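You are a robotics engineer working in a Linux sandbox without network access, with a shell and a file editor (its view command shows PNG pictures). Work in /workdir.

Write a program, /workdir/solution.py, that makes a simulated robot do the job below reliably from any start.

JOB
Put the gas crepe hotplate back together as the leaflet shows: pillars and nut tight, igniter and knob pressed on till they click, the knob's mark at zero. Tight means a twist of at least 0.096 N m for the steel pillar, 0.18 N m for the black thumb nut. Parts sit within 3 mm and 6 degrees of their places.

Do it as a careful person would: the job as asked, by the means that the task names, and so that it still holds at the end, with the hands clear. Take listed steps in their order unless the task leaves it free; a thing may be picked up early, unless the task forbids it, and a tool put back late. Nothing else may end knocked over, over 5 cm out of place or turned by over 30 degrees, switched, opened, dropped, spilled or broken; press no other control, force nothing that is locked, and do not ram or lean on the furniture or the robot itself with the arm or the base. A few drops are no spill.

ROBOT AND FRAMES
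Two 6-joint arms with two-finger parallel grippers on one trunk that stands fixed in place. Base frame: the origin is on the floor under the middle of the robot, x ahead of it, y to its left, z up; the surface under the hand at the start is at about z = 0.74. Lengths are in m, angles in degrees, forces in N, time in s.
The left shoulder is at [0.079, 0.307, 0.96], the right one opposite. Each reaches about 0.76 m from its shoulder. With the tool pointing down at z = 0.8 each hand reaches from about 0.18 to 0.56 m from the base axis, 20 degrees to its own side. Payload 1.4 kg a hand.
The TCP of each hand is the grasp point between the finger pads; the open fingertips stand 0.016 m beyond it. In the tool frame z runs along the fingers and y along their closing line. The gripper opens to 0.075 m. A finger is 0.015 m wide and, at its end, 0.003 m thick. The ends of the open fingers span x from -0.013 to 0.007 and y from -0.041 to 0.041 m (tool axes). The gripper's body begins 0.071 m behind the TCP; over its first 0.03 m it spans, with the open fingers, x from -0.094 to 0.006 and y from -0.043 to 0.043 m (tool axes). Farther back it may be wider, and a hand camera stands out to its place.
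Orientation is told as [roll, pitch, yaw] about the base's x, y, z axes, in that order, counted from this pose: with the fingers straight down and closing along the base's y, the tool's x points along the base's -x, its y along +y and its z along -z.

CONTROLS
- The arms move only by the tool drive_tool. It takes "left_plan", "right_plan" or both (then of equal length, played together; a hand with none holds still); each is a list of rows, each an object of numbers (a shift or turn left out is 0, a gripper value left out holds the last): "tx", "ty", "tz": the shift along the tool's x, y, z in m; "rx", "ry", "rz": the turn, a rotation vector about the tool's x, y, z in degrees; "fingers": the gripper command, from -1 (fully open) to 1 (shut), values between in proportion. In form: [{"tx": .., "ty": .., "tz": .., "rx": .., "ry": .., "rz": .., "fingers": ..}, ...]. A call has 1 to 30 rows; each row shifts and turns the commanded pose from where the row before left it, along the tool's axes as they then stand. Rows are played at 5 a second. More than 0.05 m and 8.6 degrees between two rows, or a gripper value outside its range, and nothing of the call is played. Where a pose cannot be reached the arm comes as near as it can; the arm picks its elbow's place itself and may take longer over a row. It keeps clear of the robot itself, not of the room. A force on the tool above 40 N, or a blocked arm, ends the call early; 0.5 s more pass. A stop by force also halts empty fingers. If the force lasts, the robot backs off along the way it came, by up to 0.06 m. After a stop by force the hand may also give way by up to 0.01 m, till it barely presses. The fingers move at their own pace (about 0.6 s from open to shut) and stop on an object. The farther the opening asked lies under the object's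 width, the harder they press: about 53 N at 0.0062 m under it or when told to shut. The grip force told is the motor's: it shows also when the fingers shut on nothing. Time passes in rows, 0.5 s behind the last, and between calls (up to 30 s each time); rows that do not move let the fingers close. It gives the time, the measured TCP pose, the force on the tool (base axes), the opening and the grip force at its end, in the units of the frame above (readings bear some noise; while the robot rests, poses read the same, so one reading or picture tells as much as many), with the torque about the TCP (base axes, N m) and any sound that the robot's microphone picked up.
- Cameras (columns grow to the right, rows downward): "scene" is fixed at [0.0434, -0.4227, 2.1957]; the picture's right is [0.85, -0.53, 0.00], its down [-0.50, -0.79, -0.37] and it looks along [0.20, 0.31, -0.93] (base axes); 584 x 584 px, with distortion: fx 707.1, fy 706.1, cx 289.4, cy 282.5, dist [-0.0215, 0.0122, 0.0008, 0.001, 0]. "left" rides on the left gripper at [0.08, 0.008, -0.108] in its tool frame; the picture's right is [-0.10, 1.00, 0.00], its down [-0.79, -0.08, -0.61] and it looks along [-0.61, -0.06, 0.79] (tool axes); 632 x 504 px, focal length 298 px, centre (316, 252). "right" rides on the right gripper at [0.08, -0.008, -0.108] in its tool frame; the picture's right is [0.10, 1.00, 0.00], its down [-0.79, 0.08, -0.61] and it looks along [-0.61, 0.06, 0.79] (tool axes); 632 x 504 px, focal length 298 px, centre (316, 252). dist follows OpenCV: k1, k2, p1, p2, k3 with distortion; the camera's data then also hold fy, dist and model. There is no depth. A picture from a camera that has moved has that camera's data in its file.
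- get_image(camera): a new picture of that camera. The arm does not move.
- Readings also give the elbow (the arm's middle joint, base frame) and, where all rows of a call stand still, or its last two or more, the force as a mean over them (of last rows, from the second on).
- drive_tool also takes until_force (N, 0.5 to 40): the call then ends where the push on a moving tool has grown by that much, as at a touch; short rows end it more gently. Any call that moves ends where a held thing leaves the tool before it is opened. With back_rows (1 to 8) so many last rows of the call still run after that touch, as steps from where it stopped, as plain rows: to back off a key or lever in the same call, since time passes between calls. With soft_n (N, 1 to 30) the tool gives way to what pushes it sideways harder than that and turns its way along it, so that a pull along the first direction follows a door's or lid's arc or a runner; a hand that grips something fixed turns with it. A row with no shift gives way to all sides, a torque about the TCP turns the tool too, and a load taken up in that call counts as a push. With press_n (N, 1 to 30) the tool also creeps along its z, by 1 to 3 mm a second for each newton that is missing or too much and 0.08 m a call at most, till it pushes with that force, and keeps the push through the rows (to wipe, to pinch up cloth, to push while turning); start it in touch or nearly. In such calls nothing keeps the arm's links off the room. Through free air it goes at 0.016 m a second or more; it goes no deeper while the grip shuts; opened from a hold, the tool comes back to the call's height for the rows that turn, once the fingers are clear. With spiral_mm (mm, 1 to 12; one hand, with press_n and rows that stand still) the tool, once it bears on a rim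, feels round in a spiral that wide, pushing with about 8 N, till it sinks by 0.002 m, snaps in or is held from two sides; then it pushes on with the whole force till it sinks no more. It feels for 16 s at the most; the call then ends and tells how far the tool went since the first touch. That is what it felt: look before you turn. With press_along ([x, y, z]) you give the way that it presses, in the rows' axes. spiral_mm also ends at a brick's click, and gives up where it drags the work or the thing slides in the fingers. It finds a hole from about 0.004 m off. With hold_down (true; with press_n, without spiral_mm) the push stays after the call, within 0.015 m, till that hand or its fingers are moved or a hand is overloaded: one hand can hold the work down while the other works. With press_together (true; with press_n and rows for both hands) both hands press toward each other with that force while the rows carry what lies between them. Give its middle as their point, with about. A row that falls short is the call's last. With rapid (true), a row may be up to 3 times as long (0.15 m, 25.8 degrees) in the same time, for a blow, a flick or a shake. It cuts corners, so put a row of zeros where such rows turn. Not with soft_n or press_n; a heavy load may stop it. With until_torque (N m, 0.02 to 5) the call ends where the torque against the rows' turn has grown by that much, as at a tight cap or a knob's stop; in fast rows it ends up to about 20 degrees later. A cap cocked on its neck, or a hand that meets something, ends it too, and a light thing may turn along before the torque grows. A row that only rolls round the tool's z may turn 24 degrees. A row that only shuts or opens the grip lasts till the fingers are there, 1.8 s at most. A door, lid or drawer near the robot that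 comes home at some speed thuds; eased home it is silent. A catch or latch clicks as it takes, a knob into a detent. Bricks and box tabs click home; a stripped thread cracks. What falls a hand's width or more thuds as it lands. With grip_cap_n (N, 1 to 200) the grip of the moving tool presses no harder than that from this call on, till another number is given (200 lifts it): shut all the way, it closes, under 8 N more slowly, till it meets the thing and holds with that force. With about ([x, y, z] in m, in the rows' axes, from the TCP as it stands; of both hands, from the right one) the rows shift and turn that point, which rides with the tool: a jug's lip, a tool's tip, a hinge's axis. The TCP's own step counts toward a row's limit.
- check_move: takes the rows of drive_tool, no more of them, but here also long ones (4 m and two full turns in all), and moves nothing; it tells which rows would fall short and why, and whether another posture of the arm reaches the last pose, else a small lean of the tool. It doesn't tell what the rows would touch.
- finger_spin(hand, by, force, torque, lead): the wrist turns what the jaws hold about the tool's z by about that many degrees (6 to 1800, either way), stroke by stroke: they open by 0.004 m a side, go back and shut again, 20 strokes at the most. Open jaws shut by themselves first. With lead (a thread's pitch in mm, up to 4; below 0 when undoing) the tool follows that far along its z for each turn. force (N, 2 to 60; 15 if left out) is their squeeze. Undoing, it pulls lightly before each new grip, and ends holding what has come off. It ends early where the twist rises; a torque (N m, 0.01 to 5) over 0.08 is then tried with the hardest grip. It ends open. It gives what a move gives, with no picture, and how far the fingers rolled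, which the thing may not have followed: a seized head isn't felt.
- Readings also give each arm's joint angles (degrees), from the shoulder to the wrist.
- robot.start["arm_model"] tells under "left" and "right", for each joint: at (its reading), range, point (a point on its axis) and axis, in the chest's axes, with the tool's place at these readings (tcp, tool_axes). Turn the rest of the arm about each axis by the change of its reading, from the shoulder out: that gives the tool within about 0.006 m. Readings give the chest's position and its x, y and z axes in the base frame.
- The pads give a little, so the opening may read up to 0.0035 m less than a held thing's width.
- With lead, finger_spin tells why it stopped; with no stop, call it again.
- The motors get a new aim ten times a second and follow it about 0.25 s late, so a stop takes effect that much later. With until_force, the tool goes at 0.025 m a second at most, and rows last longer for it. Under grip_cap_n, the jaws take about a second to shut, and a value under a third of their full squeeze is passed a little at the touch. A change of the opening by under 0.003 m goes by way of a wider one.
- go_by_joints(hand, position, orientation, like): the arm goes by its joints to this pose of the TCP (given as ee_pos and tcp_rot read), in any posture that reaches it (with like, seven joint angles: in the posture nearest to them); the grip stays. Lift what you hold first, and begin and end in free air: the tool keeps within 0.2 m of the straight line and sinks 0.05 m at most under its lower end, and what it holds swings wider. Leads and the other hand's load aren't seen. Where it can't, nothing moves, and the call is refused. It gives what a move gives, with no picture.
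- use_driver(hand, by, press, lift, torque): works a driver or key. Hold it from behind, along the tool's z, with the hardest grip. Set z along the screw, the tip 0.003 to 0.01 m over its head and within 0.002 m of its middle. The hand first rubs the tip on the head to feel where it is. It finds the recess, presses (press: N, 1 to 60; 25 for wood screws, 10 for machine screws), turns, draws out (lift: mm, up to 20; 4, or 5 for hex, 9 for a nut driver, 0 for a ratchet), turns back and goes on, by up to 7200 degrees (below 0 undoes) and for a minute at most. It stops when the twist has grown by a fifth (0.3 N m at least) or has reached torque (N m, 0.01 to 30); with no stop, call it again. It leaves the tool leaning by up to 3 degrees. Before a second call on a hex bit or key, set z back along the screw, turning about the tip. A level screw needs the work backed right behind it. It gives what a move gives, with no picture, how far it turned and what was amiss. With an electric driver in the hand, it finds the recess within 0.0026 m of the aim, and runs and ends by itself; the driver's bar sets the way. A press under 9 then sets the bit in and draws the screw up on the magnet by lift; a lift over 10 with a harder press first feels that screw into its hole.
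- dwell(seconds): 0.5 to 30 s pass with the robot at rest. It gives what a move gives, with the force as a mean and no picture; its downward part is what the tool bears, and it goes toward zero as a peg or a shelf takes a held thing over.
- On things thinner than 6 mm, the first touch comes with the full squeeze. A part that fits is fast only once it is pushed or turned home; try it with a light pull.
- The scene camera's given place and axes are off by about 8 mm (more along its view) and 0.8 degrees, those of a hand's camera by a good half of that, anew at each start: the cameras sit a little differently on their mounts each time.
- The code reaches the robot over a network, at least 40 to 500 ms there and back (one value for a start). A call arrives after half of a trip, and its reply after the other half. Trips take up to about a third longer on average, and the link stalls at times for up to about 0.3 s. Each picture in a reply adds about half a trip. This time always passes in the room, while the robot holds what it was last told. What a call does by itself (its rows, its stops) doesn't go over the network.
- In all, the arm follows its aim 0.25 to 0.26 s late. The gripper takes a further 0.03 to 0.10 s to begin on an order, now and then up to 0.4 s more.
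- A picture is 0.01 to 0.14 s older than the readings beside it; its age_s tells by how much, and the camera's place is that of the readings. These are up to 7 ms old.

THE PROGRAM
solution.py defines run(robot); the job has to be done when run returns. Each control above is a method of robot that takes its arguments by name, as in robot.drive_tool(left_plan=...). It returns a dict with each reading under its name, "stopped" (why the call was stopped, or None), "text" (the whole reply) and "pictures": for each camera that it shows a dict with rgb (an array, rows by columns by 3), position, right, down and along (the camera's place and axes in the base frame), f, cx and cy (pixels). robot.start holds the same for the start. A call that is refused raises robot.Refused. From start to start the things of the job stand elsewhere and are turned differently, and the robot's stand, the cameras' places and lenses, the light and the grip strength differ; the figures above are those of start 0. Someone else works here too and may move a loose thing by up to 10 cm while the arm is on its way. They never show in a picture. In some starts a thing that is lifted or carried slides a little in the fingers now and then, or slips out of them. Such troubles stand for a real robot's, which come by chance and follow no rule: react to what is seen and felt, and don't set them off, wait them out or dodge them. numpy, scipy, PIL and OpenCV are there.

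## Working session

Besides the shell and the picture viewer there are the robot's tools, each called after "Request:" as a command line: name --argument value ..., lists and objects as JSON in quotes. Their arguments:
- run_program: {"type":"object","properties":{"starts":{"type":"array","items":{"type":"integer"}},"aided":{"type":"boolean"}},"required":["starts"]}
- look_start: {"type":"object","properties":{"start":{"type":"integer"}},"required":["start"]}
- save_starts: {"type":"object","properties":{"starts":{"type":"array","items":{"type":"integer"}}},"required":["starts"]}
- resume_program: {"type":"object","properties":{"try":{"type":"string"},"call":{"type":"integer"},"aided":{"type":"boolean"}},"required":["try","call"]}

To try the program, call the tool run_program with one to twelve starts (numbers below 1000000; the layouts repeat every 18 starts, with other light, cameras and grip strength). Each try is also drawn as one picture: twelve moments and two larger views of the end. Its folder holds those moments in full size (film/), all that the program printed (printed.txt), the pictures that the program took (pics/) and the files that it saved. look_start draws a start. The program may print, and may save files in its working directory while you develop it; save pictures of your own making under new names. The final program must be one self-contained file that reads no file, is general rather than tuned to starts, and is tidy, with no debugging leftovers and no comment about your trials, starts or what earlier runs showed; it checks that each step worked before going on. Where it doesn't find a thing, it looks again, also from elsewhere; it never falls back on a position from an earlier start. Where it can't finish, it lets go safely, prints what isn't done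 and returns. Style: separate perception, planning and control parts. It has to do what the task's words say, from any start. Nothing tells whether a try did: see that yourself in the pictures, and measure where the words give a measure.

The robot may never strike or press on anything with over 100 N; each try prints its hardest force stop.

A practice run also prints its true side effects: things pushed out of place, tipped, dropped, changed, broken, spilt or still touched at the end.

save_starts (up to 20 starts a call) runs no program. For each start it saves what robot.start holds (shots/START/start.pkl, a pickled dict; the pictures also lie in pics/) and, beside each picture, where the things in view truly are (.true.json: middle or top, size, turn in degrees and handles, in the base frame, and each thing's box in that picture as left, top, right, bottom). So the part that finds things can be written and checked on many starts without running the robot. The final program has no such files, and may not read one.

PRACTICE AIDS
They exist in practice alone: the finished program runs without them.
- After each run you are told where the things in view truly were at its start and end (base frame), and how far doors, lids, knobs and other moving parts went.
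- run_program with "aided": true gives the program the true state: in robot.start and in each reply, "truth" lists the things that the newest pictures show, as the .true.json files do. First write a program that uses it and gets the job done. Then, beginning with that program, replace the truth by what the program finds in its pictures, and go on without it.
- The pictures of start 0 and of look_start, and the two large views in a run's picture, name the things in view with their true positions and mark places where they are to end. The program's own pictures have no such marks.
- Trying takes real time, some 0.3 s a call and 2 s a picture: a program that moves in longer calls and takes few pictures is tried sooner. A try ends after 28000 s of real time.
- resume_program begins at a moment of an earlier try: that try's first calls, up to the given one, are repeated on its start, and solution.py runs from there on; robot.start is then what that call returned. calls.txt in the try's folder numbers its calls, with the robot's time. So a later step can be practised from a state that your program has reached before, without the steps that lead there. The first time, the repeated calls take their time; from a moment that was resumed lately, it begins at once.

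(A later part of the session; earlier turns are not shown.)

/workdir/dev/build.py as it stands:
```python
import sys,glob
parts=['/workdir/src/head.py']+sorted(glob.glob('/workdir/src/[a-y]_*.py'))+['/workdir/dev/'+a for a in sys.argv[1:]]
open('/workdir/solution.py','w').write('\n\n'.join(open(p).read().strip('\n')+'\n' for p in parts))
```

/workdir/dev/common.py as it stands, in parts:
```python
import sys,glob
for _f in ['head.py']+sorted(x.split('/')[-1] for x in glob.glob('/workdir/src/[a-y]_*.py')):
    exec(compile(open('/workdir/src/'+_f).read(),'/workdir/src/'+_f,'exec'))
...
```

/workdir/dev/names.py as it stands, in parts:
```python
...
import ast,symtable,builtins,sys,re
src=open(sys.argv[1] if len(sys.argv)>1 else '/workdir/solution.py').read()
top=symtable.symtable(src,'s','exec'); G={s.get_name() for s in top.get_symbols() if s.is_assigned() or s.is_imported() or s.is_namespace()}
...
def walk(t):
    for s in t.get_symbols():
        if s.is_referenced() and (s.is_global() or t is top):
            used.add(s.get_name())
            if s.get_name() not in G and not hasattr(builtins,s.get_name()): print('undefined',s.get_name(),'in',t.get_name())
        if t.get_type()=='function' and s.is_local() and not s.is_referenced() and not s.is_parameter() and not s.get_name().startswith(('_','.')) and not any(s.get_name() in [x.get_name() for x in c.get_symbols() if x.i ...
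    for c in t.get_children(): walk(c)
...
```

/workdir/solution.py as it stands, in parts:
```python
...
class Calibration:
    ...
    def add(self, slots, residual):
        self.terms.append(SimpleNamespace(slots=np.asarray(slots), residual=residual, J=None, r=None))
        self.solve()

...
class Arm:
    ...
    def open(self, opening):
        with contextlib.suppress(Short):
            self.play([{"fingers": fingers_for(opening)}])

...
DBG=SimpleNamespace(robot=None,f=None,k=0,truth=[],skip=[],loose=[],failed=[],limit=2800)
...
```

```bash
cd /workdir; cat src/c_shapes.py src/d_calib.py
```

```text
# ======================================================================================
# Perception: the shapes of the gripper and of the hotplate's body
# ======================================================================================

# The body's frame stands on the table under the centre post; its x points away from the red box.
PAN_RADIUS, PAN_WALL, PAN_FLOOR, PAN_RIM = 0.116, 0.1102, 0.040, 0.070
STUD_CIRCLE, STUD_TOP, PIN_TOP = 0.097, 0.050, 0.052
STUD_HEADINGS, PIN_HEADING = (0, 120, 240), 180
HEX_TOP, POST_TOP = 0.080, 0.094
BOX_FRONT, BOX_HALF_WIDTH, BOX_TOP = 0.1779, 0.036, 0.040
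SPINDLE, SPINDLE_TOP = (-0.150, 0.0), 0.0535
YELLOW_ON_RED = (0.0, 1.0, -1.0, 1)

# Two corners of the deck that carries the robot's arms.
DECK_CORNERS = ((-0.1, -0.45, 0.80), (0.158, 0.45, 0.86))
DECK_GRID = np.array(list(itertools.product(*map(np.linspace, *DECK_CORNERS, (14, 46, 2)))))


def finger_outline(opening):
    """Silhouette of both fingers in the tool frame."""
    heights = np.array([10, 0, -10, -20, -35, -50]) / 1000
    thickness = np.array([3.47, 4.74, 6.04, 9.45, 14.75, 19.92]) / 1000
    parts = []
    for s in (-1, 1):
        y = s * (opening / 2 + 0.00108)
        parts.append(segment((-0.0221, y, 0.0013), (-0.0472, y, -0.0377), (0, -s, 0), ANY_EDGE, 14))
        outer = np.c_[0.0057 - 0.057 * heights, y + s * thickness, heights - 0.0027]
        parts += [segment(a, b, (0, s, 0), ANY_EDGE, 4) for a, b in zip(outer, outer[1:])]
        parts.append(segment((0.0027, y + s * 0.0006, 0.0193), (0.0027, y + s * 0.0014, 0.0193),
                             UP, (-1, -0.5, 0, 1), 2))
    return joined(parts)


def cover_gripper(view, mount, margin=3):
    to_camera = mount.inv()
    for s in (-1, 1):
        y = view.opening / 2
        tip = [(0.003, 0, 0.02), (0.003, 0.004, 0.02), (-0.012, 0, 0.016)]
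        waist = [(0.007, 0.0075, -0.013), (0.007, 0, -0.013), (-0.033, 0, -0.013)]
        root = [(0.009, 0.022, -0.053), (0.011, 0.023, -0.075), (0.011, 0, -0.075), (-0.07, 0, -0.07)]
        for piece in (tip + waist, waist + root):
            view.cover(to_camera.apply([(x, s * (y + d), z) for x, d, z in piece]), margin)
    view.cover(to_camera.apply(list(itertools.product((0.013, -0.09), (-0.066, 0.066), (-0.066, -0.12)))), margin)


def cover_deck(view):
    seen = view.camera.inv().apply(DECK_GRID)
    if (seen[:, 2] > 0.04).any():
        view.cover(seen[seen[:, 2] > 0.04])


def pan_hides(points, eye):
    """Which points (body frame) the pan's wall hides from the eye."""
    t = (PAN_RIM - points[:, 2]) / np.maximum(eye[2] - points[:, 2], 1e-3)
    crossing = np.linalg.norm((points + (eye - points) * t[:, None])[:, :2], axis=1)
    inside = np.linalg.norm(points[:, :2], axis=1) < PAN_RADIUS - 0.001
    return (points[:, 2] < PAN_RIM - 0.001) & np.where(inside, crossing > PAN_WALL, crossing < PAN_RADIUS + 0.003)


def rim_outline():
    return circle(PAN_RADIUS, PAN_RIM, HUE_EDGE, 120)


def pan_outline(eye, bare):
    """The round features of the body; the post and the floor's edge only while the pan is bare."""
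    parts, toward = [rim_outline()], heading(eye)
    if bare:
        parts.append(circle(PAN_WALL, 0.0404, BRIGHT_EDGE, 24, toward + 125, toward + 235))
        if length(eye[:2]) > 0.03:
            parts += [flanks(eye, 0.006, 0.043, 0.058, BRASS_EDGE, 5), flanks(eye, 0.0027, 0.087, 0.092, BRASS_EDGE, 2),
                      circle(0.006, 0.0404, BRASS_EDGE, 5, toward - 60, toward + 60),
                      circle(0.0024, 0.0938, BRASS_EDGE, 4, toward + 120, toward + 240)]
    outline = joined(parts)
    return outline.where(~pan_hides(outline.points, eye))


def box_outline(eye):
    """The red box with its white marks and the knob's spindle."""
    ring = circle(1.0, 0.0, BRIGHT_EDGE, 10)
    oval = [0.0047, 0.0033, 1.0]
    parts = [polygon([(-0.1567, -0.0273), (-0.1505, -0.0323), (-0.1367, -0.0273), (-0.1505, -0.0223)], BOX_TOP, BRIGHT_EDGE, 3),
             polygon([(-0.1553, 0.0272), (-0.1512, 0.0242), (-0.1436, 0.0272), (-0.1512, 0.0302)], BOX_TOP, BRIGHT_EDGE, 2),
             Outline(ring.points * oval + [-0.1736, 0, BOX_TOP], unit(ring.tangents * oval), ring.outward, BRIGHT_EDGE)]
    if eye[0] > -BOX_FRONT:
        parts.append(segment((-BOX_FRONT, -0.032, BOX_TOP), (-BOX_FRONT, 0.032, BOX_TOP), (-1, 0, 0), RED_EDGE, 12))
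    for s in (-1, 1):
        if eye[1] * s < BOX_HALF_WIDTH - 0.005:
            y = s * BOX_HALF_WIDTH
            parts.append(segment((-0.174, y, BOX_TOP), (-0.13, y, BOX_TOP), (0, s, 0), RED_EDGE, 10))
    toward = heading(eye[:2] - SPINDLE)
    parts += [flanks(eye, 0.0033, 0.047, 0.052, YELLOW_ON_RED, 2, SPINDLE),
              circle(0.0033, SPINDLE_TOP, YELLOW_ON_RED, 5, toward + 110, toward + 250, SPINDLE)]
    outline = joined(parts)
    return outline.where(~pan_hides(outline.points, eye))


def red_patches(view, table):
    """Middles of the patches of the box's red in this view, at the height of the box."""
    r, g, b = np.moveaxis(cv2.GaussianBlur(np.float32(view.rgb), (0, 0), 1.5) + 4, -1, 0)
    red = ((r > 1.55 * g) & (r - g > 18) & (g - b < 0.3 * (r - g)) & (view.clear > 0)).astype(np.uint8)
    count, labels = cv2.connectedComponents(cv2.morphologyEx(red, cv2.MORPH_OPEN, np.ones((5, 5), np.uint8)))
    for label in range(1, count):
        v, u = np.nonzero(labels == label)
        spots = view.on_level(np.c_[u, v], table + 0.03)
        depth = (spots - view.camera.p) @ view.camera.R[:, 2]
        if ((depth / view.f) ** 2).sum() > 0.0012 and depth.max() < 0.9:
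            yield np.median(spots, 0)


def find_body(views, table):
    """A rough pose of the body: a red patch with the pan's rim beside it. None if there is none."""
    best, best_score = None, 0.4
    for view in views:
        for patch in red_patches(view, table):
            poses = [Pose([*(patch + bearing(yaw) * away + bearing(yaw + 90) * aside)[:2], table], rot_z(yaw))
                     for yaw in range(-40, 41, 10) for away in np.arange(0.12, 0.175, 0.006) for aside in np.arange(-0.015, 0.016, 0.006)]
            rim = circle(PAN_RADIUS, PAN_RIM, GREY_EDGE, 60)
            scores = placement_scores(view, rim, [view.camera.inv() @ pose for pose in poses], 4)
            if scores.max() > best_score:
                centre = poses[int(np.argmax(scores))].p
                best, best_score = Pose(centre, rot_z(heading(centre - patch))), scores.max()
    return best
# ======================================================================================
# Perception: calibration of arms and cameras, and the pose of the hotplate's body
# ======================================================================================

NOMINAL_TABLE = 0.74
ARM_SPREAD = [0.7, 0.4, 0.5, 2.4, 2.4, 2.5, 7.0, 3.0, 0.2, 0.2]
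MOUNT_SPREAD = [4.0, 3.0, 5.0, 0.4, 0.4, 0.3]
PICTURE_SPREAD = np.array([0.55, 0.6, 0.4, 0.11, 0.11, 0.12])


class Calibration:
    """Least-squares estimate of each arm's errors and camera mount, of the table's
    height, and of the body's place. The body gets new unknowns whenever it may have moved.
    Lengths in the state are in mm, angles in degrees."""

    SLOT = {"left": 0, "right": 16}
    TABLE = 32

    def __init__(self):
        self.reset()

    def reset(self):
        self.x = np.zeros(33)
        self.terms = []
        self.covariance = None
        self.body_slot = None
        self.bare = True
        spread = np.r_[ARM_SPREAD, MOUNT_SPREAD, ARM_SPREAD, MOUNT_SPREAD, 2.0]
        self.add(np.arange(33), lambda x: x / spread)

    def add(self, slots, residual):
        self.terms.append(SimpleNamespace(slots=np.asarray(slots), residual=residual, J=None, r=None))
        self.solve()

    def solve(self, afresh=False):
        """One Gauss-Newton step; terms keep their linearisation unless afresh."""
        H, b = np.zeros((len(self.x),) * 2), np.zeros(len(self.x))
        for term in self.terms:
            x = self.x[term.slots]
            if term.J is None or afresh:
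                r = term.residual(x)
                term.J = np.stack([(term.residual(x + d) - r) / 0.01 for d in np.eye(len(x)) * 0.01], 1)
                term.r = r - term.J @ x
            H[np.ix_(term.slots, term.slots)] += term.J.T @ term.J
            b[term.slots] += term.J.T @ term.r
        self.covariance = np.linalg.inv(H)
        self.x = -self.covariance @ b

    def arm_state(self, hand):
        return self.x[self.SLOT[hand]:self.SLOT[hand] + 16]

    def linkage(self, hand, drift=Pose()):
        return Linkage(hand, self.arm_state(hand)[:10], drift)

    def mount(self, hand):
        return MOUNT[hand].nudged(self.arm_state(hand)[10:])

    @property
    def table(self):
        return NOMINAL_TABLE + self.x[self.TABLE] / 1000

    @staticmethod
    def body_pose(table, place):
        return Pose([place[0] / 1000, place[1] / 1000, NOMINAL_TABLE + table / 1000], rot_z(place[2]))

    @property
    def body(self):
        return self.body_pose(self.x[self.TABLE], self.x[self.body_slot:self.body_slot + 3])

    def put_body(self, pose, shift, turn):
        """The body now stands near this pose, within shift mm and turn degrees."""
        mean = np.array([pose.p[0] * 1000, pose.p[1] * 1000, pose.yaw])
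        self.body_slot = len(self.x)
        self.x = np.r_[self.x, mean]
        self.add(self.body_slot + np.arange(3), lambda x: (x - mean) / [shift, shift, turn])

    def loosen_body(self, shift, turn):
        """The body may have been nudged by about shift mm and turn degrees."""
        old, self.body_slot = self.body_slot, len(self.x)
        self.x = np.r_[self.x, self.x[old:old + 3]]
        self.add(np.r_[old:old + 3, self.body_slot:self.body_slot + 3],
                 lambda x: (x[3:] - x[:3]) / [shift, shift, turn])

    def place_view(self, view):
        """Gives the view its calibrated camera pose and masks the robot's own parts."""
        view.mount = self.mount(view.hand)
        view.camera = self.linkage(view.hand).pose(view.q) @ view.mount
        view.clear[:] = 1
        cover_gripper(view, view.mount)
        cover_deck(view)
        return view

    def learn_mount(self, views):
        """Measures where the camera sits from the fingers' outline in views of one empty hand."""
        hand = views[0].hand
        for view in views:
            view.clear[:] = 1
        sights = [(view, lambda eye, w=view.opening: finger_outline(w), lambda x: MOUNT[hand].nudged(x).inv())
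                  for view in views]
        guesses = [[x, y, z, 0, 0, 0] for x, y, z in itertools.product((-4, 4), (-3, 3), (-6, 6))]
        fits = [fit_edges(sights[:2], guess, 0, MOUNT_SPREAD, (16, 10, 6, 4, 2)) for guess in guesses]
        x, information, agree, count = fit_edges(sights, max(fits, key=lambda f: f[2])[0], 0, MOUNT_SPREAD, (4, 3, 2))
        if agree > 0.6 * count:
            weights = self.weights(information, np.array([0.6, 0.4, 0.6, 0.3, 0.3, 0.2]))
            self.add(self.SLOT[hand] + np.arange(10, 16), lambda mount: weights @ (mount - x))
        for view in views:
            self.place_view(view)
        return agree > 0.6 * count

    @staticmethod
    def weights(information, noise):
        covariance = np.linalg.inv(information + np.eye(6) * 1e-4) + np.diag(noise ** 2)
        return np.linalg.cholesky(np.linalg.inv(covariance)).T

    def view_slots(self, hand):
        return np.r_[self.SLOT[hand]:self.SLOT[hand] + 16, self.TABLE, self.body_slot:self.body_slot + 3]

    def camera_on_body(self, hand, q, x):
        """The camera in the body's frame, drawn back to the stated TCP so that turns pivot there."""
        camera = Linkage(hand, x[:10]).pose(q) @ MOUNT[hand].nudged(x[10:16])
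        return self.body_pose(x[16], x[17:]).inv() @ camera @ MOUNT[hand].inv()

    def expectation(self, view):
        """Where the view's camera should be on the body, and the covariance of that."""
        slots = self.view_slots(view.hand)
        x = self.x[slots]
        expected = self.camera_on_body(view.hand, view.q, x)
        J = np.stack([self.camera_on_body(view.hand, view.q, x + d).minus(expected) / 0.01
                      for d in np.eye(len(x)) * 0.01], 1)
        return expected, J @ self.covariance[np.ix_(slots, slots)] @ J.T + np.diag(PICTURE_SPREAD ** 2)

    def sight_body(self, view, learn=True, slack=0.0, nudge=0.0):
        """Fits the body in a view and corrects the view's camera pose. Tells whether it fitted.

        Slack allows for a load on the arm, and nudge for a shift of the body on the table; both are in mm."""
        hand = view.hand
        expected, covariance = self.expectation(view)
        root = np.linalg.cholesky(covariance + np.diag([1, 1, 1, 0.1, 0.1, 0.1]) * slack ** 2 + np.diag([1, 1, 0.1, 0.005, 0.005, 0.15]) * nudge ** 2)

        def place(z):
            return (expected.nudged(root @ z) @ MOUNT[hand]).inv()

        def pan(eye):
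            return pan_outline(eye, self.bare)

        def whole(eye):
            return pan(eye) + box_outline(eye)

        z, unit_spread = np.zeros(6), np.full(6, 1.5)
        rim = rim_outline().points[::10]
        doubt = max(np.abs(view.pixels(place(d).apply(rim)) - view.pixels(place(z).apply(rim))).mean() for d in np.eye(6))
        if doubt > 2.0:
            z = self.search_body(view, place, pan, doubt)
        z, information, agree, count = fit_edges([(view, whole, place)], z, 0, unit_spread, (4, 3, 2, 2), 0.5)
        if agree < max(25 if self.bare or nudge else 13, 0.45 * count) or length(z) > 6:
            return False
        measured = expected.nudged(root @ z)
        if learn:
            inverse_root = np.linalg.inv(root)
            weights = self.weights(inverse_root.T @ information @ inverse_root, PICTURE_SPREAD)
            q = view.q
            self.add(self.view_slots(hand), lambda x: weights @ self.camera_on_body(hand, q, x).minus(measured))
        view.camera = self.body @ measured @ MOUNT[hand]
        return True

    def learn_views(self, views):
        """Learns from views of the body if four or more agree, and tells whether they did.

        The first view has the least to go by, so it is fitted anew at the end; if the others disagree, another goes first."""
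        known = self.terms
        for first in range(len(views)):
            self.terms, fitted = list(known), []
            for view in (views[first:] + views[:first]) * 2:
                if view not in fitted and self.sight_body(self.place_view(view)):
                    fitted.append(view)
                    self.solve(afresh=True)
            dbg("learn", first, len(fitted), len(views))  #DBG
            if len(fitted) >= 4:
                del self.terms[len(known)]
                self.solve(afresh=True)
                self.sight_body(self.place_view(fitted[0]))
                return True
            self.terms = known
            self.solve()
            self.solve(afresh=True)
        return False

    @staticmethod
    def search_body(view, place, pan, doubt):
        """A wide search: first the round pan, then its turn from the red box."""
        guesses = np.random.default_rng(0).normal(size=(int(np.clip(doubt ** 2 * 6, 100, 2500)), 6)) * 1.3
        eye = place(np.zeros(6)).inv().p
        width = 4 if doubt > 6 else 2
        scores = placement_scores(view, pan(eye) + box_outline(eye), [place(z) for z in guesses], width)
        reaches = (12, 8, 5, 3) if doubt > 6 else (6, 4, 3)
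        fits = [fit_edges([(view, pan, place)], guesses[i], 0, np.full(6, 1.5), reaches) for i in np.argsort(-scores)[:4]]
        z, information = max(fits, key=lambda f: f[2] - 0.2 * f[0] @ f[0])[:2]
        loosest = np.linalg.eigh(information)[1][:, 0]
        turns = [z + loosest * (t - z @ loosest) for t in np.linspace(-4, 4, 81)]
        box = box_outline(place(z).inv().p)
        scores = placement_scores(view, box, [place(t) for t in turns], 1.5) - np.linspace(-4, 4, 81) ** 2 * 0.004
        return turns[int(np.argmax(scores))]
```

```bash
cd /workdir; cat src/e_parts.py
```

```text
# ======================================================================================
# Perception: the parts' shapes and their places on the body
# ======================================================================================

def corner_distance(*gaps):
    """Signed distance to a solid, from the signed gaps along its perpendicular directions."""
    return np.sqrt(sum(np.maximum(gap, 0) ** 2 for gap in gaps)) + np.minimum(np.maximum.reduce(gaps), 0)


class Drum:
    """An upright cylinder, or a tube if it has a bore."""

    def __init__(self, radius, low, high, centre=(0.0, 0.0), bore=None):
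        self.radius, self.low, self.high, self.centre, self.bore = radius, low, high, np.array(centre[:2]), bore
        self.extent = length(self.centre) + radius
        self.corners = np.array([bearing(a) * radius + [*self.centre, z] for a in range(0, 360, 15) for z in (low, high)])

    def distance(self, points):
        r = np.hypot(points[..., 0] - self.centre[0], points[..., 1] - self.centre[1])
        across = r - self.radius if self.bore is None else np.maximum(r - self.radius, self.bore - r)
        return corner_distance(across, np.maximum(self.low - points[..., 2], points[..., 2] - self.high))


class Block:
    """A box between two corners, turned about the frame's origin."""

    def __init__(self, first, second, R=np.eye(3)):
        self.middle, self.half, self.R = np.add(first, second) / 2, np.abs(np.subtract(first, second)) / 2, R
        self.corners = np.array(list(itertools.product(*zip(first, second)))) @ R.T
        self.high, self.extent = self.corners[:, 2].max(), np.linalg.norm(self.corners[:, :2], axis=1).max()

    def distance(self, points):
        return corner_distance(*np.moveaxis(np.abs(points @ self.R - self.middle) - self.half, -1, 0))


def lathe_outline(profile, eye, style, spacing, face=None):
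    """Silhouette of a convex turned shape; with a face style, also the near edge of its end face."""
    toward, away = heading(eye), length(eye[:2])
    corners = [(0.0, profile[0][1]), *profile, (0.0, profile[-1][1])]
    halves, parts = [], []

    def arc(radius, z, first, last, edge):
        count = round(math.radians(abs(last - first)) * radius / spacing)
        return circle(radius, z, edge, count, toward + first, toward + last)

    for (r0, z0), (r1, z1) in zip(corners, corners[1:]):
        cosine = (r0 * (z1 - z0) - (r0 - r1) * (eye[2] - z0)) / max((z1 - z0) * away, 1e-12)
        halves.append(math.degrees(math.acos(min(1.0, max(-1.0, cosine)))))
        if abs(cosine) < 1:
            count = round(min(math.hypot(r1 - r0, z1 - z0) / spacing, 12))
            parts += [segment(n * r0 + UP * z0, n * r1 + UP * z1, n * (z1 - z0) + UP * (r0 - r1), style, count)
                      for n in (bearing(toward - halves[-1]), bearing(toward + halves[-1]))]
    for (radius, z), below, above in zip(profile, halves, halves[1:]):
        parts += [arc(radius, z, below, above, style), arc(radius, z, -above, -below, style)]
    if face is not None and halves[-1] == 180:
        parts.append(arc(*profile[-1], -min(halves[-2], 80), min(halves[-2], 80), face))
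    return joined(parts)


def hidden_by(solids, points, eye, margin=0.0):
    """Which points lie behind these solids, or within a margin beside them, seen from the eye."""
    ways = np.r_[0.0015, 0.003, np.arange(0.005, 0.13, 0.004)][:, None]
    along, gaps = points + unit(eye - points) * ways[..., None], np.minimum(0.15 * ways, margin) - 0.0004
    return np.any([(solid.distance(along) < gaps).any(0) for solid in solids], 0)


def millimetres(*pairs):
    return [(r / 1000, z / 1000) for r, z in pairs]


class Kind:
    """A kind of thing. Its frame stands in the middle of its foot, z along its axis.

    Repeat is the turn after which it looks the same, or 0 if it is round."""

    def __init__(self, name, solids, repeat=0, **facts):
        self.name, self.solids, self.repeat = name, solids, repeat
        self.radius, self.height = max(s.extent for s in solids), max(s.high for s in solids)
        self.__dict__.update(facts)


class Turned(Kind):
    """A small round part, given by its profile."""

    def __init__(self, name, profile, paint, style, face=None, extra=(), **facts):
        self.profile, self.style, self.face = millimetres(*profile), style, face
        self.body_height = self.profile[-1][1]
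        self.end_for_end = Pose(UP * self.body_height, rot_x(180))
        super().__init__(name, [Drum(max(r for r, _ in self.profile), 0.0, self.body_height), *extra],
                         paint=paint, level=self.body_height - 0.003, **facts)

    def outline(self, eye):
        return lathe_outline(self.profile, eye, self.style, self.radius / 5, self.face)


def shield_outline(eye):
    toward = heading(eye)
    parts = [circle(0.080, 0.0175, BLUE_EDGE, 40, toward + 75, toward + 285), circle(0.0068, 0.003, BLUE_HOLE, 12),
             circle(0.0795, 0.0175, ANY_EDGE, 20, toward - 60, toward + 60), circle(0.077, 0.0036, ANY_EDGE, 16, toward + 130, toward + 230)]
    if length(eye[:2]) > 0.08 + 0.25 * eye[2]:
        parts.append(circle(0.076, 0.0005, BLUE_EDGE, 16, toward - 45, toward + 45))
    return joined(parts)


NOZZLE_CIRCLE, HUB_RADIUS, HUB_TOP, BOSS_TOP, SPIGOT_TOP = 0.059, 0.018, 0.018, 0.012, 0.021
NOZZLES = [bearing(a) * NOZZLE_CIRCLE for a in range(0, 360, 60)]


def burner_outline(eye):
    parts = [circle(HUB_RADIUS, HUB_TOP, ANY_EDGE, 24), polygon([n[:2] * 0.115 for n in NOZZLES], HUB_TOP, DARK_EDGE, 2)]
    for nozzle in NOZZLES:
        spoke = Pose(nozzle, rot_z(heading(nozzle)))
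        seen_from = spoke.inv().apply(eye)
        parts.append(lathe_outline([(0.012, 0.0), (0.012, BOSS_TOP)], seen_from, HUE_EDGE, 0.005, ANY_EDGE).moved(spoke))
        parts.append(circle(0.0053, SPIGOT_TOP, ANY_EDGE, 6).moved(spoke))
        for y in (-0.0058, 0.0058):
            z = 0.001 if seen_from[1] / y > 1 else 0.0095
            parts.append(segment((-0.038, y, z), (-0.014, y, z), (0, y, 0), HUE_EDGE, 4).moved(spoke))
    outline = joined(parts)
    return outline.where(~hidden_by(BURNER.solids, outline.points, eye))


PLATE_RADIUS, PLATE_UNDERSIDE, PLATE_TOP, HANDLE_LEG = 0.1197, 0.0063, 0.0105, 0.0217
HANDLES = [Pose(R=rot_z(turn)) @ Pose([0.0, 0.1218, 0.0408], rot_x(-10.5)) for turn in (0, 180)]


def handles_outline(eye):
    rods = [((-0.015, 0, 0), (0.015, 0, 0))] + [((x, 0, -0.006), (x, 0, -0.028)) for x in (-HANDLE_LEG, HANDLE_LEG)]
    return joined([rod(eye, *handle.apply(ends), 0.0027, ANY_EDGE, 6) for handle in HANDLES for ends in rods])


def plate_outline(eye):
    return lathe_outline([(PLATE_RADIUS, PLATE_UNDERSIDE), (PLATE_RADIUS, PLATE_TOP)], eye, DARK_EDGE, 0.007) + handles_outline(eye)


BOARD_TOP = 0.012


def board_outline(eye):
    return polygon([(-0.028, -0.1), (0.028, -0.1), (0.028, 0.1), (-0.028, 0.1)], BOARD_TOP, ANY_EDGE, 14)


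def leaflet_outline(eye):
    sides = [segment((0.003, y, 0.005), (0.04, y, 0.073), (0, y, 0), GREY_EDGE, 10) for y in (-0.209, 0.209)]
    return joined([segment((-0.002, -0.2, 0.0), (-0.002, 0.2, 0.0), (-1, 0, 0), GREY_EDGE, 40), *sides])


def mark_outline(eye):
    return polygon([(0.0021, -0.002), (0.0159, -0.002), (0.0159, 0.002), (0.0021, 0.002)], 0.0223, BRIGHT_EDGE, 7).where(
        np.r_[0:7, 14:21, 24])


def knob_outline(eye):
    return Turned.outline(KNOB, eye) + mark_outline(eye)


def ends_outline(kind, eye):
    """What tells the two ends of a round part apart: its tapers, the hole in its foot and what it has on top."""
    outline = lathe_outline(kind.profile, eye, ANY_EDGE, 0.004 if kind is CAP else 0.001)
    outline = outline.where(np.abs(outline.points[:, 2] - kind.body_height / 2) > kind.body_height / 2 - 0.0045)
    if -eye[2] > 0.3 * length(eye) and kind is not NUT:
        outline += circle(0.0062, 0.0, DARK_EDGE, 30) if kind is CAP else circle(0.0033, 0.0, ANY_EDGE, 20)
    if eye[2] > 0.3 * length(eye) and kind is KNOB:
        outline += mark_outline(eye)
    return outline + flanks(eye, 0.0009, 0.053, 0.059, ANY_EDGE, 8) if kind is IGNITER else outline


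def igniter_outline(eye):
    return Turned.outline(IGNITER, eye) + flanks(eye, 0.0009, 0.054, 0.059, ANY_EDGE, 2)


PILLAR = Turned("steel pillar", [(8.2, 0), (8.8, 1), (8.85, 64), (7, 68)], "white", ANY_EDGE, GREY_EDGE)
IGNITER = Turned("white igniter", [(8, 0), (8, 48), (4.5, 52)], "white", ANY_EDGE, extra=[Drum(0.001, 0.052, 0.059)],
                 outline=igniter_outline)
SLEEVE = Turned("copper sleeve", [(12, 0), (12.4, 1), (12.4, 19), (11.5, 20)], "copper", RED_EDGE)
NUT = Turned("black thumb nut", [(10.3, 0), (13.4, 5.8), (13.5, 16)], "glossy black", DARK_EDGE)
CAP = Turned("brass flame cap", [(12.6, 0.7), (12.75, 13.4), (11.1, 15.8)], "brass", BRASS_EDGE, BRIGHT_EDGE)
KNOB = Turned("gas knob", [(17.8, 0), (16.7, 20.7), (15.5, 22)], "glossy black", DARK_EDGE, repeat=360, outline=knob_outline)
TWO_ENDED = (NUT, CAP, KNOB)
POST = Turned("centre post", [(6, 0), (6, 40)], "brass", BRASS_EDGE)
NOZZLE = Turned("nozzle", [(12, 0), (12, 12)], "grey", HUE_EDGE)
SHIELD = Kind("blue drip shield", [Drum(0.08, 0.0, 0.018, bore=0.078), Drum(0.078, 0.0, 0.002)],
              paint="blue", level=0.001, outline=shield_outline)
BURNER = Kind("star burner", [Drum(HUB_RADIUS, 0.0, HUB_TOP)]
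              + [Block((-0.05, -0.0058, 0.001), (0.05, 0.0058, 0.0098), rot_z(yaw)) for yaw in (0, 60, 120)]
              + [Drum(0.012, 0.0, BOSS_TOP, n) for n in NOZZLES] + [Drum(0.0057, 0.0, SPIGOT_TOP, n) for n in NOZZLES],
              repeat=60, paint="grey", level=0.008, outline=burner_outline)
PLATE = Kind("baking plate", [Drum(PLATE_RADIUS, 0.0, PLATE_TOP)]
             + [Block((-0.025, 0.112, 0.0), (0.025, 0.126, 0.044), rot_z(yaw)) for yaw in (0, 180)],
             repeat=180, paint="black", level=0.006, outline=plate_outline)
BOARD = Kind("peg board", [Block((-0.028, -0.1, 0.0), (0.028, 0.1, BOARD_TOP)), Block((-0.004, -0.08, 0.0), (0.004, 0.08, 0.021))],
             repeat=180, paint="beech", level=0.011, outline=board_outline)
LEAFLET = Kind("leaflet", [Block((0.0, -0.21, 0.0), (0.012, 0.21, 0.3), rot_y(29))],
               repeat=360, paint="grey", level=0.003, outline=leaflet_outline)
BODY = Kind("hotplate body", [Drum(PAN_RADIUS, 0.0, PAN_RIM, bore=PAN_WALL), Drum(PAN_RADIUS, 0.0, PAN_FLOOR),
                              Drum(0.006, PAN_FLOOR, HEX_TOP), Drum(0.003, HEX_TOP, POST_TOP),
                              Block((-BOX_FRONT, -BOX_HALF_WIDTH, 0.0), (-0.11, BOX_HALF_WIDTH, BOX_TOP)),
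                              Drum(0.0035, BOX_TOP, SPINDLE_TOP, SPINDLE)]
            + [Drum(0.004, PAN_FLOOR, PIN_TOP, bearing(a) * STUD_CIRCLE) for a in (*STUD_HEADINGS, PIN_HEADING)],
            repeat=360, paint="steel")


class Thing:
    """A thing of some kind at a pose in the base frame."""

    def __init__(self, kind, pose):
        self.kind, self.pose = kind, pose
        self.seat, self.fast, self.screwed, self.setbacks = None, False, 0.0, 0

    @property
    def middle(self):
        return self.pose.apply(UP * self.kind.height / 2)

    def distance(self, points):
        local = self.pose.inv().apply(points)
        return np.min([solid.distance(local) for solid in self.kind.solids], 0)

    def blot_out(self, view):
        """Marks the thing's place in a view as hidden."""
        for solid in self.kind.solids:
            corners = (view.camera.inv() @ self.pose).apply(solid.corners)
            if corners[:, 2].min() > 0.01:
                view.cover(corners, 3)

    def reversed(self):
        """The same thing end for end."""
        return Thing(self.kind, self.pose @ self.kind.end_for_end)


# Where the parts sit, in the body's frame.
SEATS = {PILLAR: [Pose(bearing(a) * STUD_CIRCLE + UP * PAN_FLOOR) for a in STUD_HEADINGS],
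         IGNITER: [Pose(bearing(PIN_HEADING) * STUD_CIRCLE + UP * PAN_FLOOR)],
         SHIELD: [Pose(UP * PAN_FLOOR)], SLEEVE: [Pose(UP * 0.0435)], BURNER: [Pose(UP * 0.0635, rot_z(30))], NUT: [Pose(UP * 0.082)],
         CAP: [Pose(bearing(a) * NOZZLE_CIRCLE + UP * 0.0755) for a in (30, -30, 90, -90, 150, -150)],
         PLATE: [Pose(UP * 0.101)], KNOB: [Pose([*SPINDLE, BOX_TOP], rot_z(180))]}
```

```bash
cd /workdir; cat > src/head.py <<'EOF'
"""Puts the gas crepe hotplate back together in the leaflet's order.

Perception fits models of the parts and of the body to the hand cameras' pictures, and
calibrates the soft arms against the body as it goes. Planning chooses hands, holds and
free paths. Control carries, seats, screws and presses the parts, and checks each step.
Lengths are in metres and angles in degrees unless a name or a note says otherwise.
"""

import contextlib
import functools
import itertools
import math
from types import SimpleNamespace

import cv2
import numpy as np
EOF
cat > dev/final.py <<'EOF'
import glob,re,ast,sys
parts=['/workdir/src/head.py']+sorted(glob.glob('/workdir/src/[a-y]_*.py'))
out=[]
for p in parts:
    t=''.join(l for l in open(p) if '#DBG' not in l)
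    out.append(t.strip('\n')+'\n')
s='\n\n'.join(out)
s=re.sub(r'\n{4,}','\n\n\n',s); s=re.sub(r'[ \t]+\n','\n',s)
ast.parse(s)
open(sys.argv[1] if len(sys.argv)>1 else '/workdir/solution.py','w').write(s)
print(len(s.splitlines()),'lines', len(s),'chars; longest',max(map(len,s.splitlines())))
EOF
cd dev; python3 final.py; python3 names.py; grep -n -i "dbg\|tru(\|truth\|pickle\|open(\|imwrite\|dev_" ../solution.py; grep -n "except " ../solution.py
```

```text
3129 lines 156994 chars; longest 150
unused local n in rod
unused local s in cover_gripper
unused local y in cover_gripper
unused local reaches in search_body
unused local loosest in search_body
unused local count in lathe_outline
unused local along in hidden_by
unused local gaps in hidden_by
unused local rods in handles_outline
unused local local in distance
unused local outline in fit_thing
unused local paint in find
unused local there in loosened
unused local height in holds_of
unused local walls in holds_of
unused local seat in sight_costs
unused local here in strain
unused local linkage in joints
unused local last in move
unused local dither in settle
unused local short in look_at
unused local poses in calibrate
unused local poses in sweep
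unused local shift in search
unused local start in let_go
unused local end in drag
unused local grasp in slide_body
unused local grasp in turn_burner
unused local start in turn_burner
unused local end in turn_burner
unused local space in reach_for_stroke
unused local done in give_up
unused globals ['NOZZLE_CIRCLE', 'PIN_TOP', 'STUD_TOP', 'drags_of', 'holds_of', 'stated_mount', 'turn_onto']
attrs not defined here ['Refused', 'T', '__dict__', 'all', 'any', 'append', 'astype', 'cholesky', 'contextmanager', 'copy', 'default_rng', 'drive_tool', 'eigh', 'fromkeys', 'get', 'get_image', 'items', 'join', 'max', 'mean', 'min', 'norm', 'ravel', 'reduce', 'remove', 'reshape', 'sort', 'start', 'sum', 'suppress', 'svd', 'transpose', 'update', 'values']
unused methods []
stored, never read ['kept', 'reply']
2193:    def open(self, opening):
2663:        arm.open(opening)
2115:            except self.robot.Refused as refusal:
2173:        except Setback as stop:
2267:        except (Short, Blocked):
2323:        except Short as short:
2325:        except Blocked:
3098:            except TROUBLES as setback:
3116:            except TROUBLES as setback:
3128:    except TROUBLES as trouble:
```

```bash
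cd /workdir; cat src/r_job.py; cat dev/fake.py; cat dev/common.py
```

```text
# ======================================================================================
# The job, step by step as the leaflet lists it
# ======================================================================================

ATTEMPTS = 7
TROUBLES = (Setback, ValueError, LookupError, ArithmeticError, cv2.error)

# For parts that have play on their seats: how far off (mm, degrees of tilt, degrees of turn) they may be left.
LEEWAY = {BURNER: (9.0, 9.0, 2.0), PLATE: (2.3, 1.3, 4.5), KNOB: (9.0, 9.0, 5.5)}


class Askew(Setback):
    """A part was seen to sit badly; it only has to be set anew."""


class Job:
    def __init__(self, robot):
        self.bench = Bench(robot)
        self.hands, self.part, self.body_slid = Hands(self.bench), None, False

    def choose_leg(self, kind, seat):
        """The next leg of the loose part that is easiest to bring to this seat."""
        bench, body = self.bench, self.bench.calibration.body

        def rank(thing):
            return length(thing.pose.p - (body @ seat).p) > 0.015, thing.setbacks, thing.pose.tilt > 45, length(thing.middle - body.p)

        for _ in range(2):
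            loose = [thing for thing in bench.things if thing.kind is kind and thing.seat is None]
            for thing in sorted(loose, key=rank):
                leg = Route(bench.linkages, thing, body @ seat, bench.space, bench.border).first_leg()
                if leg:
                    return leg
            bench.things = [thing for thing in bench.things if thing not in loose]
            bench.search(kind, loose[0].middle if loose else None)
        raise Missing(f"no {kind.name} is within reach")

    def carry(self, kind, seat):
        """Takes a loose part to this seat, or to a stop on its way there."""
        hands, leg = self.hands, self.choose_leg(kind, seat)
        thing = self.part = leg.thing
        dbg("==", kind.name, leg.hand, leg.final, "drag" * leg.hold.drags, "cost %.1f" % leg.cost, "lean %.0f/%.0f" % tuple(angle_between(leg.hold.at(p, leg.yaw).R[:, 2], -UP) for p in (thing.pose, leg.goal)), thing.pose.p * 1000, "" if leg.final else leg.goal.p * 1000)  #DBG
        if leg.hold.drags:
            hands.drag(leg)
            if length(self.bench.find_anew(thing).middle - thing.middle) > 0.02:
                self.bench.shunned.append(hands.focus)
            return
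        fallen = thing.pose.tilt > 45
        hands.pick(leg)
        goal = hands.place(leg.goal, leg.final)
        if leg.final and kind in (IGNITER, KNOB):
            hands.click(goal)
        hands.release()
        thing.pose, thing.seat = (goal, seat) if leg.final else (goal, None)
        self.bench.calibration.bare &= not (leg.final and kind is SHIELD)
        self.bench.shunned.clear()
        if kind is KNOB and fallen and not goal.lies:
            self.bench.find_anew(thing)

    def approve(self, thing):
        """Takes a part as fast if it is seen to sit well; else it is to be set anew."""
        seen = self.hands.check(thing)
        shift, tilt, turn = LEEWAY.get(thing.kind, (5.0, math.inf, math.inf))
        off = seen.minus(thing.pose)
        thing.fast = length(off[:3]) < shift and length(off[3:5]) < tilt and abs(off[5]) < turn
        if not thing.fast:
            thing.pose, thing.seat = seen, None
            raise Askew(f"the {thing.kind.name} sits askew")
        if thing.kind in LEEWAY:
            thing.pose = seen if thing.kind is PLATE else Pose(thing.pose.p, rot_z(seen.yaw))

    def tighten(self, thing):
        """Screws a part tight; if it is then seen to stand proud of its seat, it is screwed on."""
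        for _ in range(2):
            self.hands.screw(thing)
            thing.pose = self.bench.calibration.body @ thing.seat
            proud = self.hands.check(thing).minus(thing.pose)[2]
            if proud < 2.3:
                break
            thing.screwed = max(0.0, THREADS[thing.kind][0] - 360 * proud)
        else:
            print(f"A {thing.kind.name} will not turn further, but seems to stand {proud:.0f} mm proud.")

    def burner_turn(self):
        """The leg that turns the burner back if it has crept round under the nut, else None."""
        bench, burner, view = self.bench, self.bench.seated(BURNER), self.bench.arm.picture()
        if burner is None: return None  #DBG
        bench.sight(bench.arm, view)
        turn = (bench.calibration.body.yaw + burner.seat.yaw - self.hands.see_burner(view, 5.0).yaw + 30) % 60 - 30
        return plan_burner_turn(bench.linkages, burner, turn, bench.space) if abs(turn) > LEEWAY[BURNER][2] else None

    def fasten(self, thing):
        """Makes a threaded part tight, the nut with the burner straight under it."""
        self.tighten(thing)
        for _ in range(3 if thing.kind is NUT else 0):
            if self.burner_turn() is None:
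                break
            self.hands.slacken(thing)
            for _ in range(3):
                leg = self.burner_turn()
                if leg is None:
                    break
                dbg("== turn burner", leg.hand, leg.goal.minus(leg.thing.pose), leg.cost)  #DBG
                self.hands.turn_burner(leg)
            self.tighten(thing)
        thing.fast = True

    def clear_hand(self):
        """Gets the hand clear after a setback; what it holds is put down on the table."""
        bench, hands = self.bench, self.hands
        arm, grasp = bench.arm, hands.grasp
        if grasp and grasp.firm and grasp.thing.seat is None:
            grasp.bear(0.0)
            space = bench.space.without(grasp.thing)
            goal = plan_put_down(arm.linkage, grasp.thing.kind, grasp.in_tool, grasp.hold.opening, space, bench.border) or grasp.origin
            hands.place(goal, False)
            hands.release()
            grasp.thing.pose = goal
        elif grasp:
            hands.release()
        else:
            hands.let_go(arm, arm.opening + 0.012 * arm.squeezing)

    def recover(self, trouble):
        """Clears the hand, and looks for the part that has gone astray or else at the body."""
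        bench, hands, grasp = self.bench, self.hands, self.hands.grasp
        if bench.busy is None or not bench.things or isinstance(trouble, Askew):
            return
        lost = grasp.thing if grasp and not grasp.firm else getattr(trouble, "thing", None)
        if hands.focus and (grasp or not lost):
            bench.shunned.append(hands.focus)
        if self.part:
            self.part.setbacks += 1
        hands.focus = None
        self.clear_hand()
        if lost not in bench.things or lost.seat is not None:
            bench.locate_body(bench.busy)
        if lost in bench.things and lost.seat is not None:
            hands.check(lost)
        elif lost in bench.things:
            bench.find_anew(lost).setbacks = lost.setbacks - 1
        elif grasp and grasp.thing.seat is None and grasp.thing.kind in TWO_ENDED:
            bench.examine(grasp.thing)

    def mount(self, kind, seat):
        """Brings a part of this kind to its seat and fastens it."""
        bench = self.bench
        for _ in range(5):
            if not any(thing.seat is seat for thing in bench.things):
                self.carry(kind, seat)
        thing = next((thing for thing in bench.things if thing.seat is seat), None)
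        if thing is None:
            raise Setback(f"a {kind.name} does not get to its seat")
        if kind in THREADS:
            self.fasten(thing)
        else:
            self.approve(thing)

    def draw_body_near(self):
        """Slides the body a little nearer if a stud is too far off to screw a pillar on."""
        leg = plan_body_shift(self.bench.linkages, self.bench.calibration.body, self.bench.space)
        if leg and not self.body_slid:
            dbg("== body", leg.hand, leg.cost, (leg.goal.p - leg.thing.pose.p) * 1000)  #DBG
            self.hands.slide_body(leg)
            self.body_slid = True
            self.bench.locate_body(leg.hand, 3, 3)

    def insist(self, step, *details):
        """Does a step; after a setback it clears up and tries anew."""
        trouble, patience, self.bench.body_checked = None, ATTEMPTS, False
        self.bench.shunned.clear()
        while patience > 0:
            try:
                if trouble:
                    self.recover(trouble)
                return step(*details)
            except TROUBLES as setback:
                dbg("!!", setback)  #DBG
                if not isinstance(setback, Setback): import traceback; dbg("!! BUG", traceback.format_exc())  #DBG
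                if self.bench.robot.t > DBG.limit: raise Setback("dev time")  #DBG
                trouble, patience = setback, patience - (4 if isinstance(setback, Missing) else 1)
        raise trouble

    def work(self):
        self.insist(self.bench.survey)
        dev_plan(self)  #DBG
        self.insist(self.draw_body_near)
        for kind, seats in SEATS.items():
            if kind in DBG.skip: continue  #DBG
            for seat in seats:
                if self.bench.robot.t > DBG.limit: raise Setback("dev time")  #DBG
                self.insist(self.mount, kind, seat)
        self.bench.park(self.bench.busy)

    def give_up(self, trouble):
        """Lets go safely and tells what is left to do."""
        for step in (self.clear_hand, lambda: self.bench.park(self.bench.busy)):
            try:
                if self.bench.busy:
                    step()
            except TROUBLES as setback:
                print(f"While clearing up: {setback}.")
        done = [thing.kind for thing in self.bench.things if thing.seat is not None and thing.fast]
        left = [f"{len(seats) - done.count(kind)} x {kind.name}" for kind, seats in SEATS.items() if done.count(kind) < len(seats)]
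        print(f"Not finished, because {trouble}. Still to be fitted: {', '.join(left) or 'nothing'}.")


def run(robot):
    job = Job(robot)
    try:
        job.work()
        print("The hotplate is put together.")
    except TROUBLES as trouble:
        job.give_up(trouble)
from layouts import *
import common,pickle
def rpy(R):
    M=R@TOOL_DOWN.T; return [math.degrees(math.atan2(M[2,1],M[2,2])),-math.degrees(math.asin(M[2,0])),math.degrees(math.atan2(M[1,0],M[0,0]))]
class Fake:
    class Refused(Exception): pass
    def __init__(s):
        s.P={h:rest_pose(h) for h in HANDS}; s.w={h:.075 for h in HANDS}; s.t=0; s.n=0; s.held=.005
        s.start=s.reply(); s.start['pictures']={h:s.pic(h) for h in HANDS}
    def pic(s,h):
        c=s.P[h]@MOUNT[h]; return dict(rgb=np.random.randint(90,110,(504,632,3)).astype(np.uint8),position=c.p,right=c.R[:,0],down=c.R[:,1],along=c.R[:,2],f=298,cx=316,cy=252)
    def reply(s):
        r={'stopped':None}
        for h in HANDS: r.update({h+'_ee_pos':s.P[h].p,h+'_tcp_rot':rpy(s.P[h].R),h+'_width':s.w[h],h+'_gripper_force':0,h+'_wrist_force':[0,0,0],h+'_moment':[0,0,0]})
        return r
    def get_image(s,camera): s.n+=1; return {'pictures':{camera:s.pic(camera)}}
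    def drive_tool(s,**kw):
        s.n+=1
        for h in HANDS:
            for row in kw.get(h+'_plan',[]):
                v=[row.get(k,0) for k in ROW_KEYS]; s.P[h]=s.P[h]@Pose(v[:3],rot_vec(v[3:])); s.t+=.2
                if 'fingers' in row: s.w[h]=max(s.held,(1-row['fingers'])*.0375)
        s.t+=.5
        return s.reply()
def tru(*a): return ''
common.tru=tru
def quiet(*a,**k): print(R.n,'%.0f'%R.t,*[np.round(x,1) if isinstance(x,np.ndarray) else x for x in a])
common.dbg=quiet
R=Fake(); common.DBG=SimpleNamespace(failed=[],skip=[],limit=1e9)
def setup(n):
    b,F,d=layout(n); job=Job(R); B=job.bench; B.calibration.put_body(b,1,1); B.things=F; B.border=np.float32(b.apply([[-.25,-.6,0],[.4,-.6,0],[.4,.6,0],[-.25,.6,0]])[:,None,:2]); return job,B,b
if __name__=='__main__':
    job,B,b=setup(15)
    for kind,seats in SEATS.items():
        if kind is PLATE: break
        for t,s in zip([t for t in B.things if t.kind is kind],seats): t.pose=b@s; t.seat=s
    def fitted(self,*a,**k):
        t=self.at(self.pose); t.agree,t.count=80,90; return t
    Track.fitted=fitted; Calibration.sight_body=lambda *a,**k:True
    job.mount(PLATE,SEATS[PLATE][0]); print(B.busy,B.guards,R.P['right'].p)
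    B.locate_body('left')
import sys,glob
for _f in ['head.py']+sorted(x.split('/')[-1] for x in glob.glob('/workdir/src/[a-y]_*.py')):
    exec(compile(open('/workdir/src/'+_f).read(),'/workdir/src/'+_f,'exec'))
from load import load
np.set_printoptions(precision=4,suppress=True,linewidth=170)
def views(run):
    V=[];w={'left':.075,'right':.075}
    for n,name,kw,r,t in load(run):
        for h in HANDS: w[h]=r.get(h+'_width',w[h])
        if name!='get_image' or kw['camera']=='scene': continue
        h=kw['camera']; v=View(r['pictures'][h],h,w[h]); v.n=n; v.truth=r.get('truth'); V.append(v)
    return V
def draw(v,items,s=2,box=None):
    im=cv2.resize(v.rgb.astype(np.uint8),None,fx=s,fy=s,interpolation=cv2.INTER_CUBIC)
    for uv,col in items:
        for u in np.reshape(uv,(-1,2)):
            if np.abs(u).max()<3000: cv2.circle(im,tuple(np.rint(((u+.5)*s-.5)*8).astype(int)),8,col,-1,cv2.LINE_AA,3)
    if box is not None: im=im[int(box[1]*s):int(box[3]*s),int(box[0]*s):int(box[2]*s)]
    return im
def tile(ims,cols,path='/workdir/view/a.png'):
    h=max(i.shape[0] for i in ims);w=max(i.shape[1] for i in ims)
    ims=[np.pad(i,((0,h-i.shape[0]),(0,w-i.shape[1]),(0,0))) for i in ims]
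    while len(ims)%cols: ims.append(ims[0]*0)
    cv2.imwrite(path,np.vstack([np.hstack(ims[i:i+cols]) for i in range(0,len(ims),cols)])[...,::-1])
def ortho_img(v,pose,x0,x1,y0,y1,z,res=.00025):
    """top view: rows = +x downward, cols = +y"""
    X,Y=np.meshgrid(np.arange(x0,x1,res),np.arange(y0,y1,res),indexing='ij')
    return cv2.remap(v.rgb,np.float32(v.project(pose.apply(np.stack([X,Y,0*X+z],-1)))),None,1)
def plot(curves,xr,yr,size=200):
    im=np.full((size,size,3),255,np.uint8); f=lambda x,y:np.c_[(np.array(x)-xr[0])/(xr[1]-xr[0])*size,(yr[1]-np.array(y))/(yr[1]-yr[0])*size].astype(np.int32)
    cv2.rectangle(im,(0,0),(size-1,size-1),(0,0,0))
    for x,y,c in curves: cv2.polylines(im,[f(x,y)],False,c,1,cv2.LINE_AA)
    return im
def calibrated(run,hands=('left',),count=5):
    V=views(run); C=Calibration(); first=True
    for h in hands:
        W=[v for v in V if v.hand==h][:count]; C.learn_mount(W)
        if first: C.put_body(Pose(find_red_box(W[0],C.table)+[.145,0,0]),15,6); first=False
        for v in W: C.place_view(v); C.sight_body(v); C.solve(True)
    return C
def find_red_box(v,t): return max(red_patches(v,t),key=lambda p:-abs(p[1]))
def dbg(*a,**k): print(*[np.round(np.array(x,float),2).tolist() if isinstance(x,list) else x for x in a])
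```

```bash
cd /workdir; python3 --version; cat > dev/names2.py <<'EOF'
import ast,collections,sys
src=open('/workdir/solution.py').read(); tree=ast.parse(src)
loads=collections.Counter(n.id for n in ast.walk(tree) if isinstance(n,ast.Name) and isinstance(n.ctx,ast.Load))
top=set()
for n in tree.body:
    if isinstance(n,(ast.FunctionDef,ast.ClassDef)): top.add(n.name)
    elif isinstance(n,ast.Assign): top|={x.id for t in n.targets for x in ast.walk(t) if isinstance(x,ast.Name)}
    elif isinstance(n,(ast.Import,ast.ImportFrom)): top|={(a.asname or a.name) for a in n.names}
print('unused top',sorted(t for t in top if not loads[t]))
for f in ast.walk(tree):
    if isinstance(f,ast.FunctionDef):
        L={n.id for n in ast.walk(f) if isinstance(n,ast.Name) and isinstance(n.ctx,ast.Load)}
        S={n.id for n in ast.walk(f) if isinstance(n,ast.Name) and isinstance(n.ctx,ast.Store)}|{n.name for n in ast.walk(f) if isinstance(n,ast.ExceptHandler) and n.name}
        P={a.arg for a in f.args.args+f.args.kwonlyargs}-{'self','cls'}
        for x in sorted(S-L-{'_'}): print('unused local',x,'in',f.name,f.lineno)
        for x in sorted(P-L): print('unused param',x,'in',f.name,f.lineno)
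EOF
python3 dev/names2.py; grep -n "\.kept\|\.reply" solution.py
```

```text
Python 3.13.15
unused top ['STUD_TOP', 'turn_onto']
unused param eye in board_outline 964
unused param eye in leaflet_outline 968
unused param eye in mark_outline 973
unused local short in look_at 2313
unused local grasp in slide_body 2685
unused local grasp in turn_burner 2701
441:        self.view, self.kept = view, keep
2084:        self.reply = reply
```

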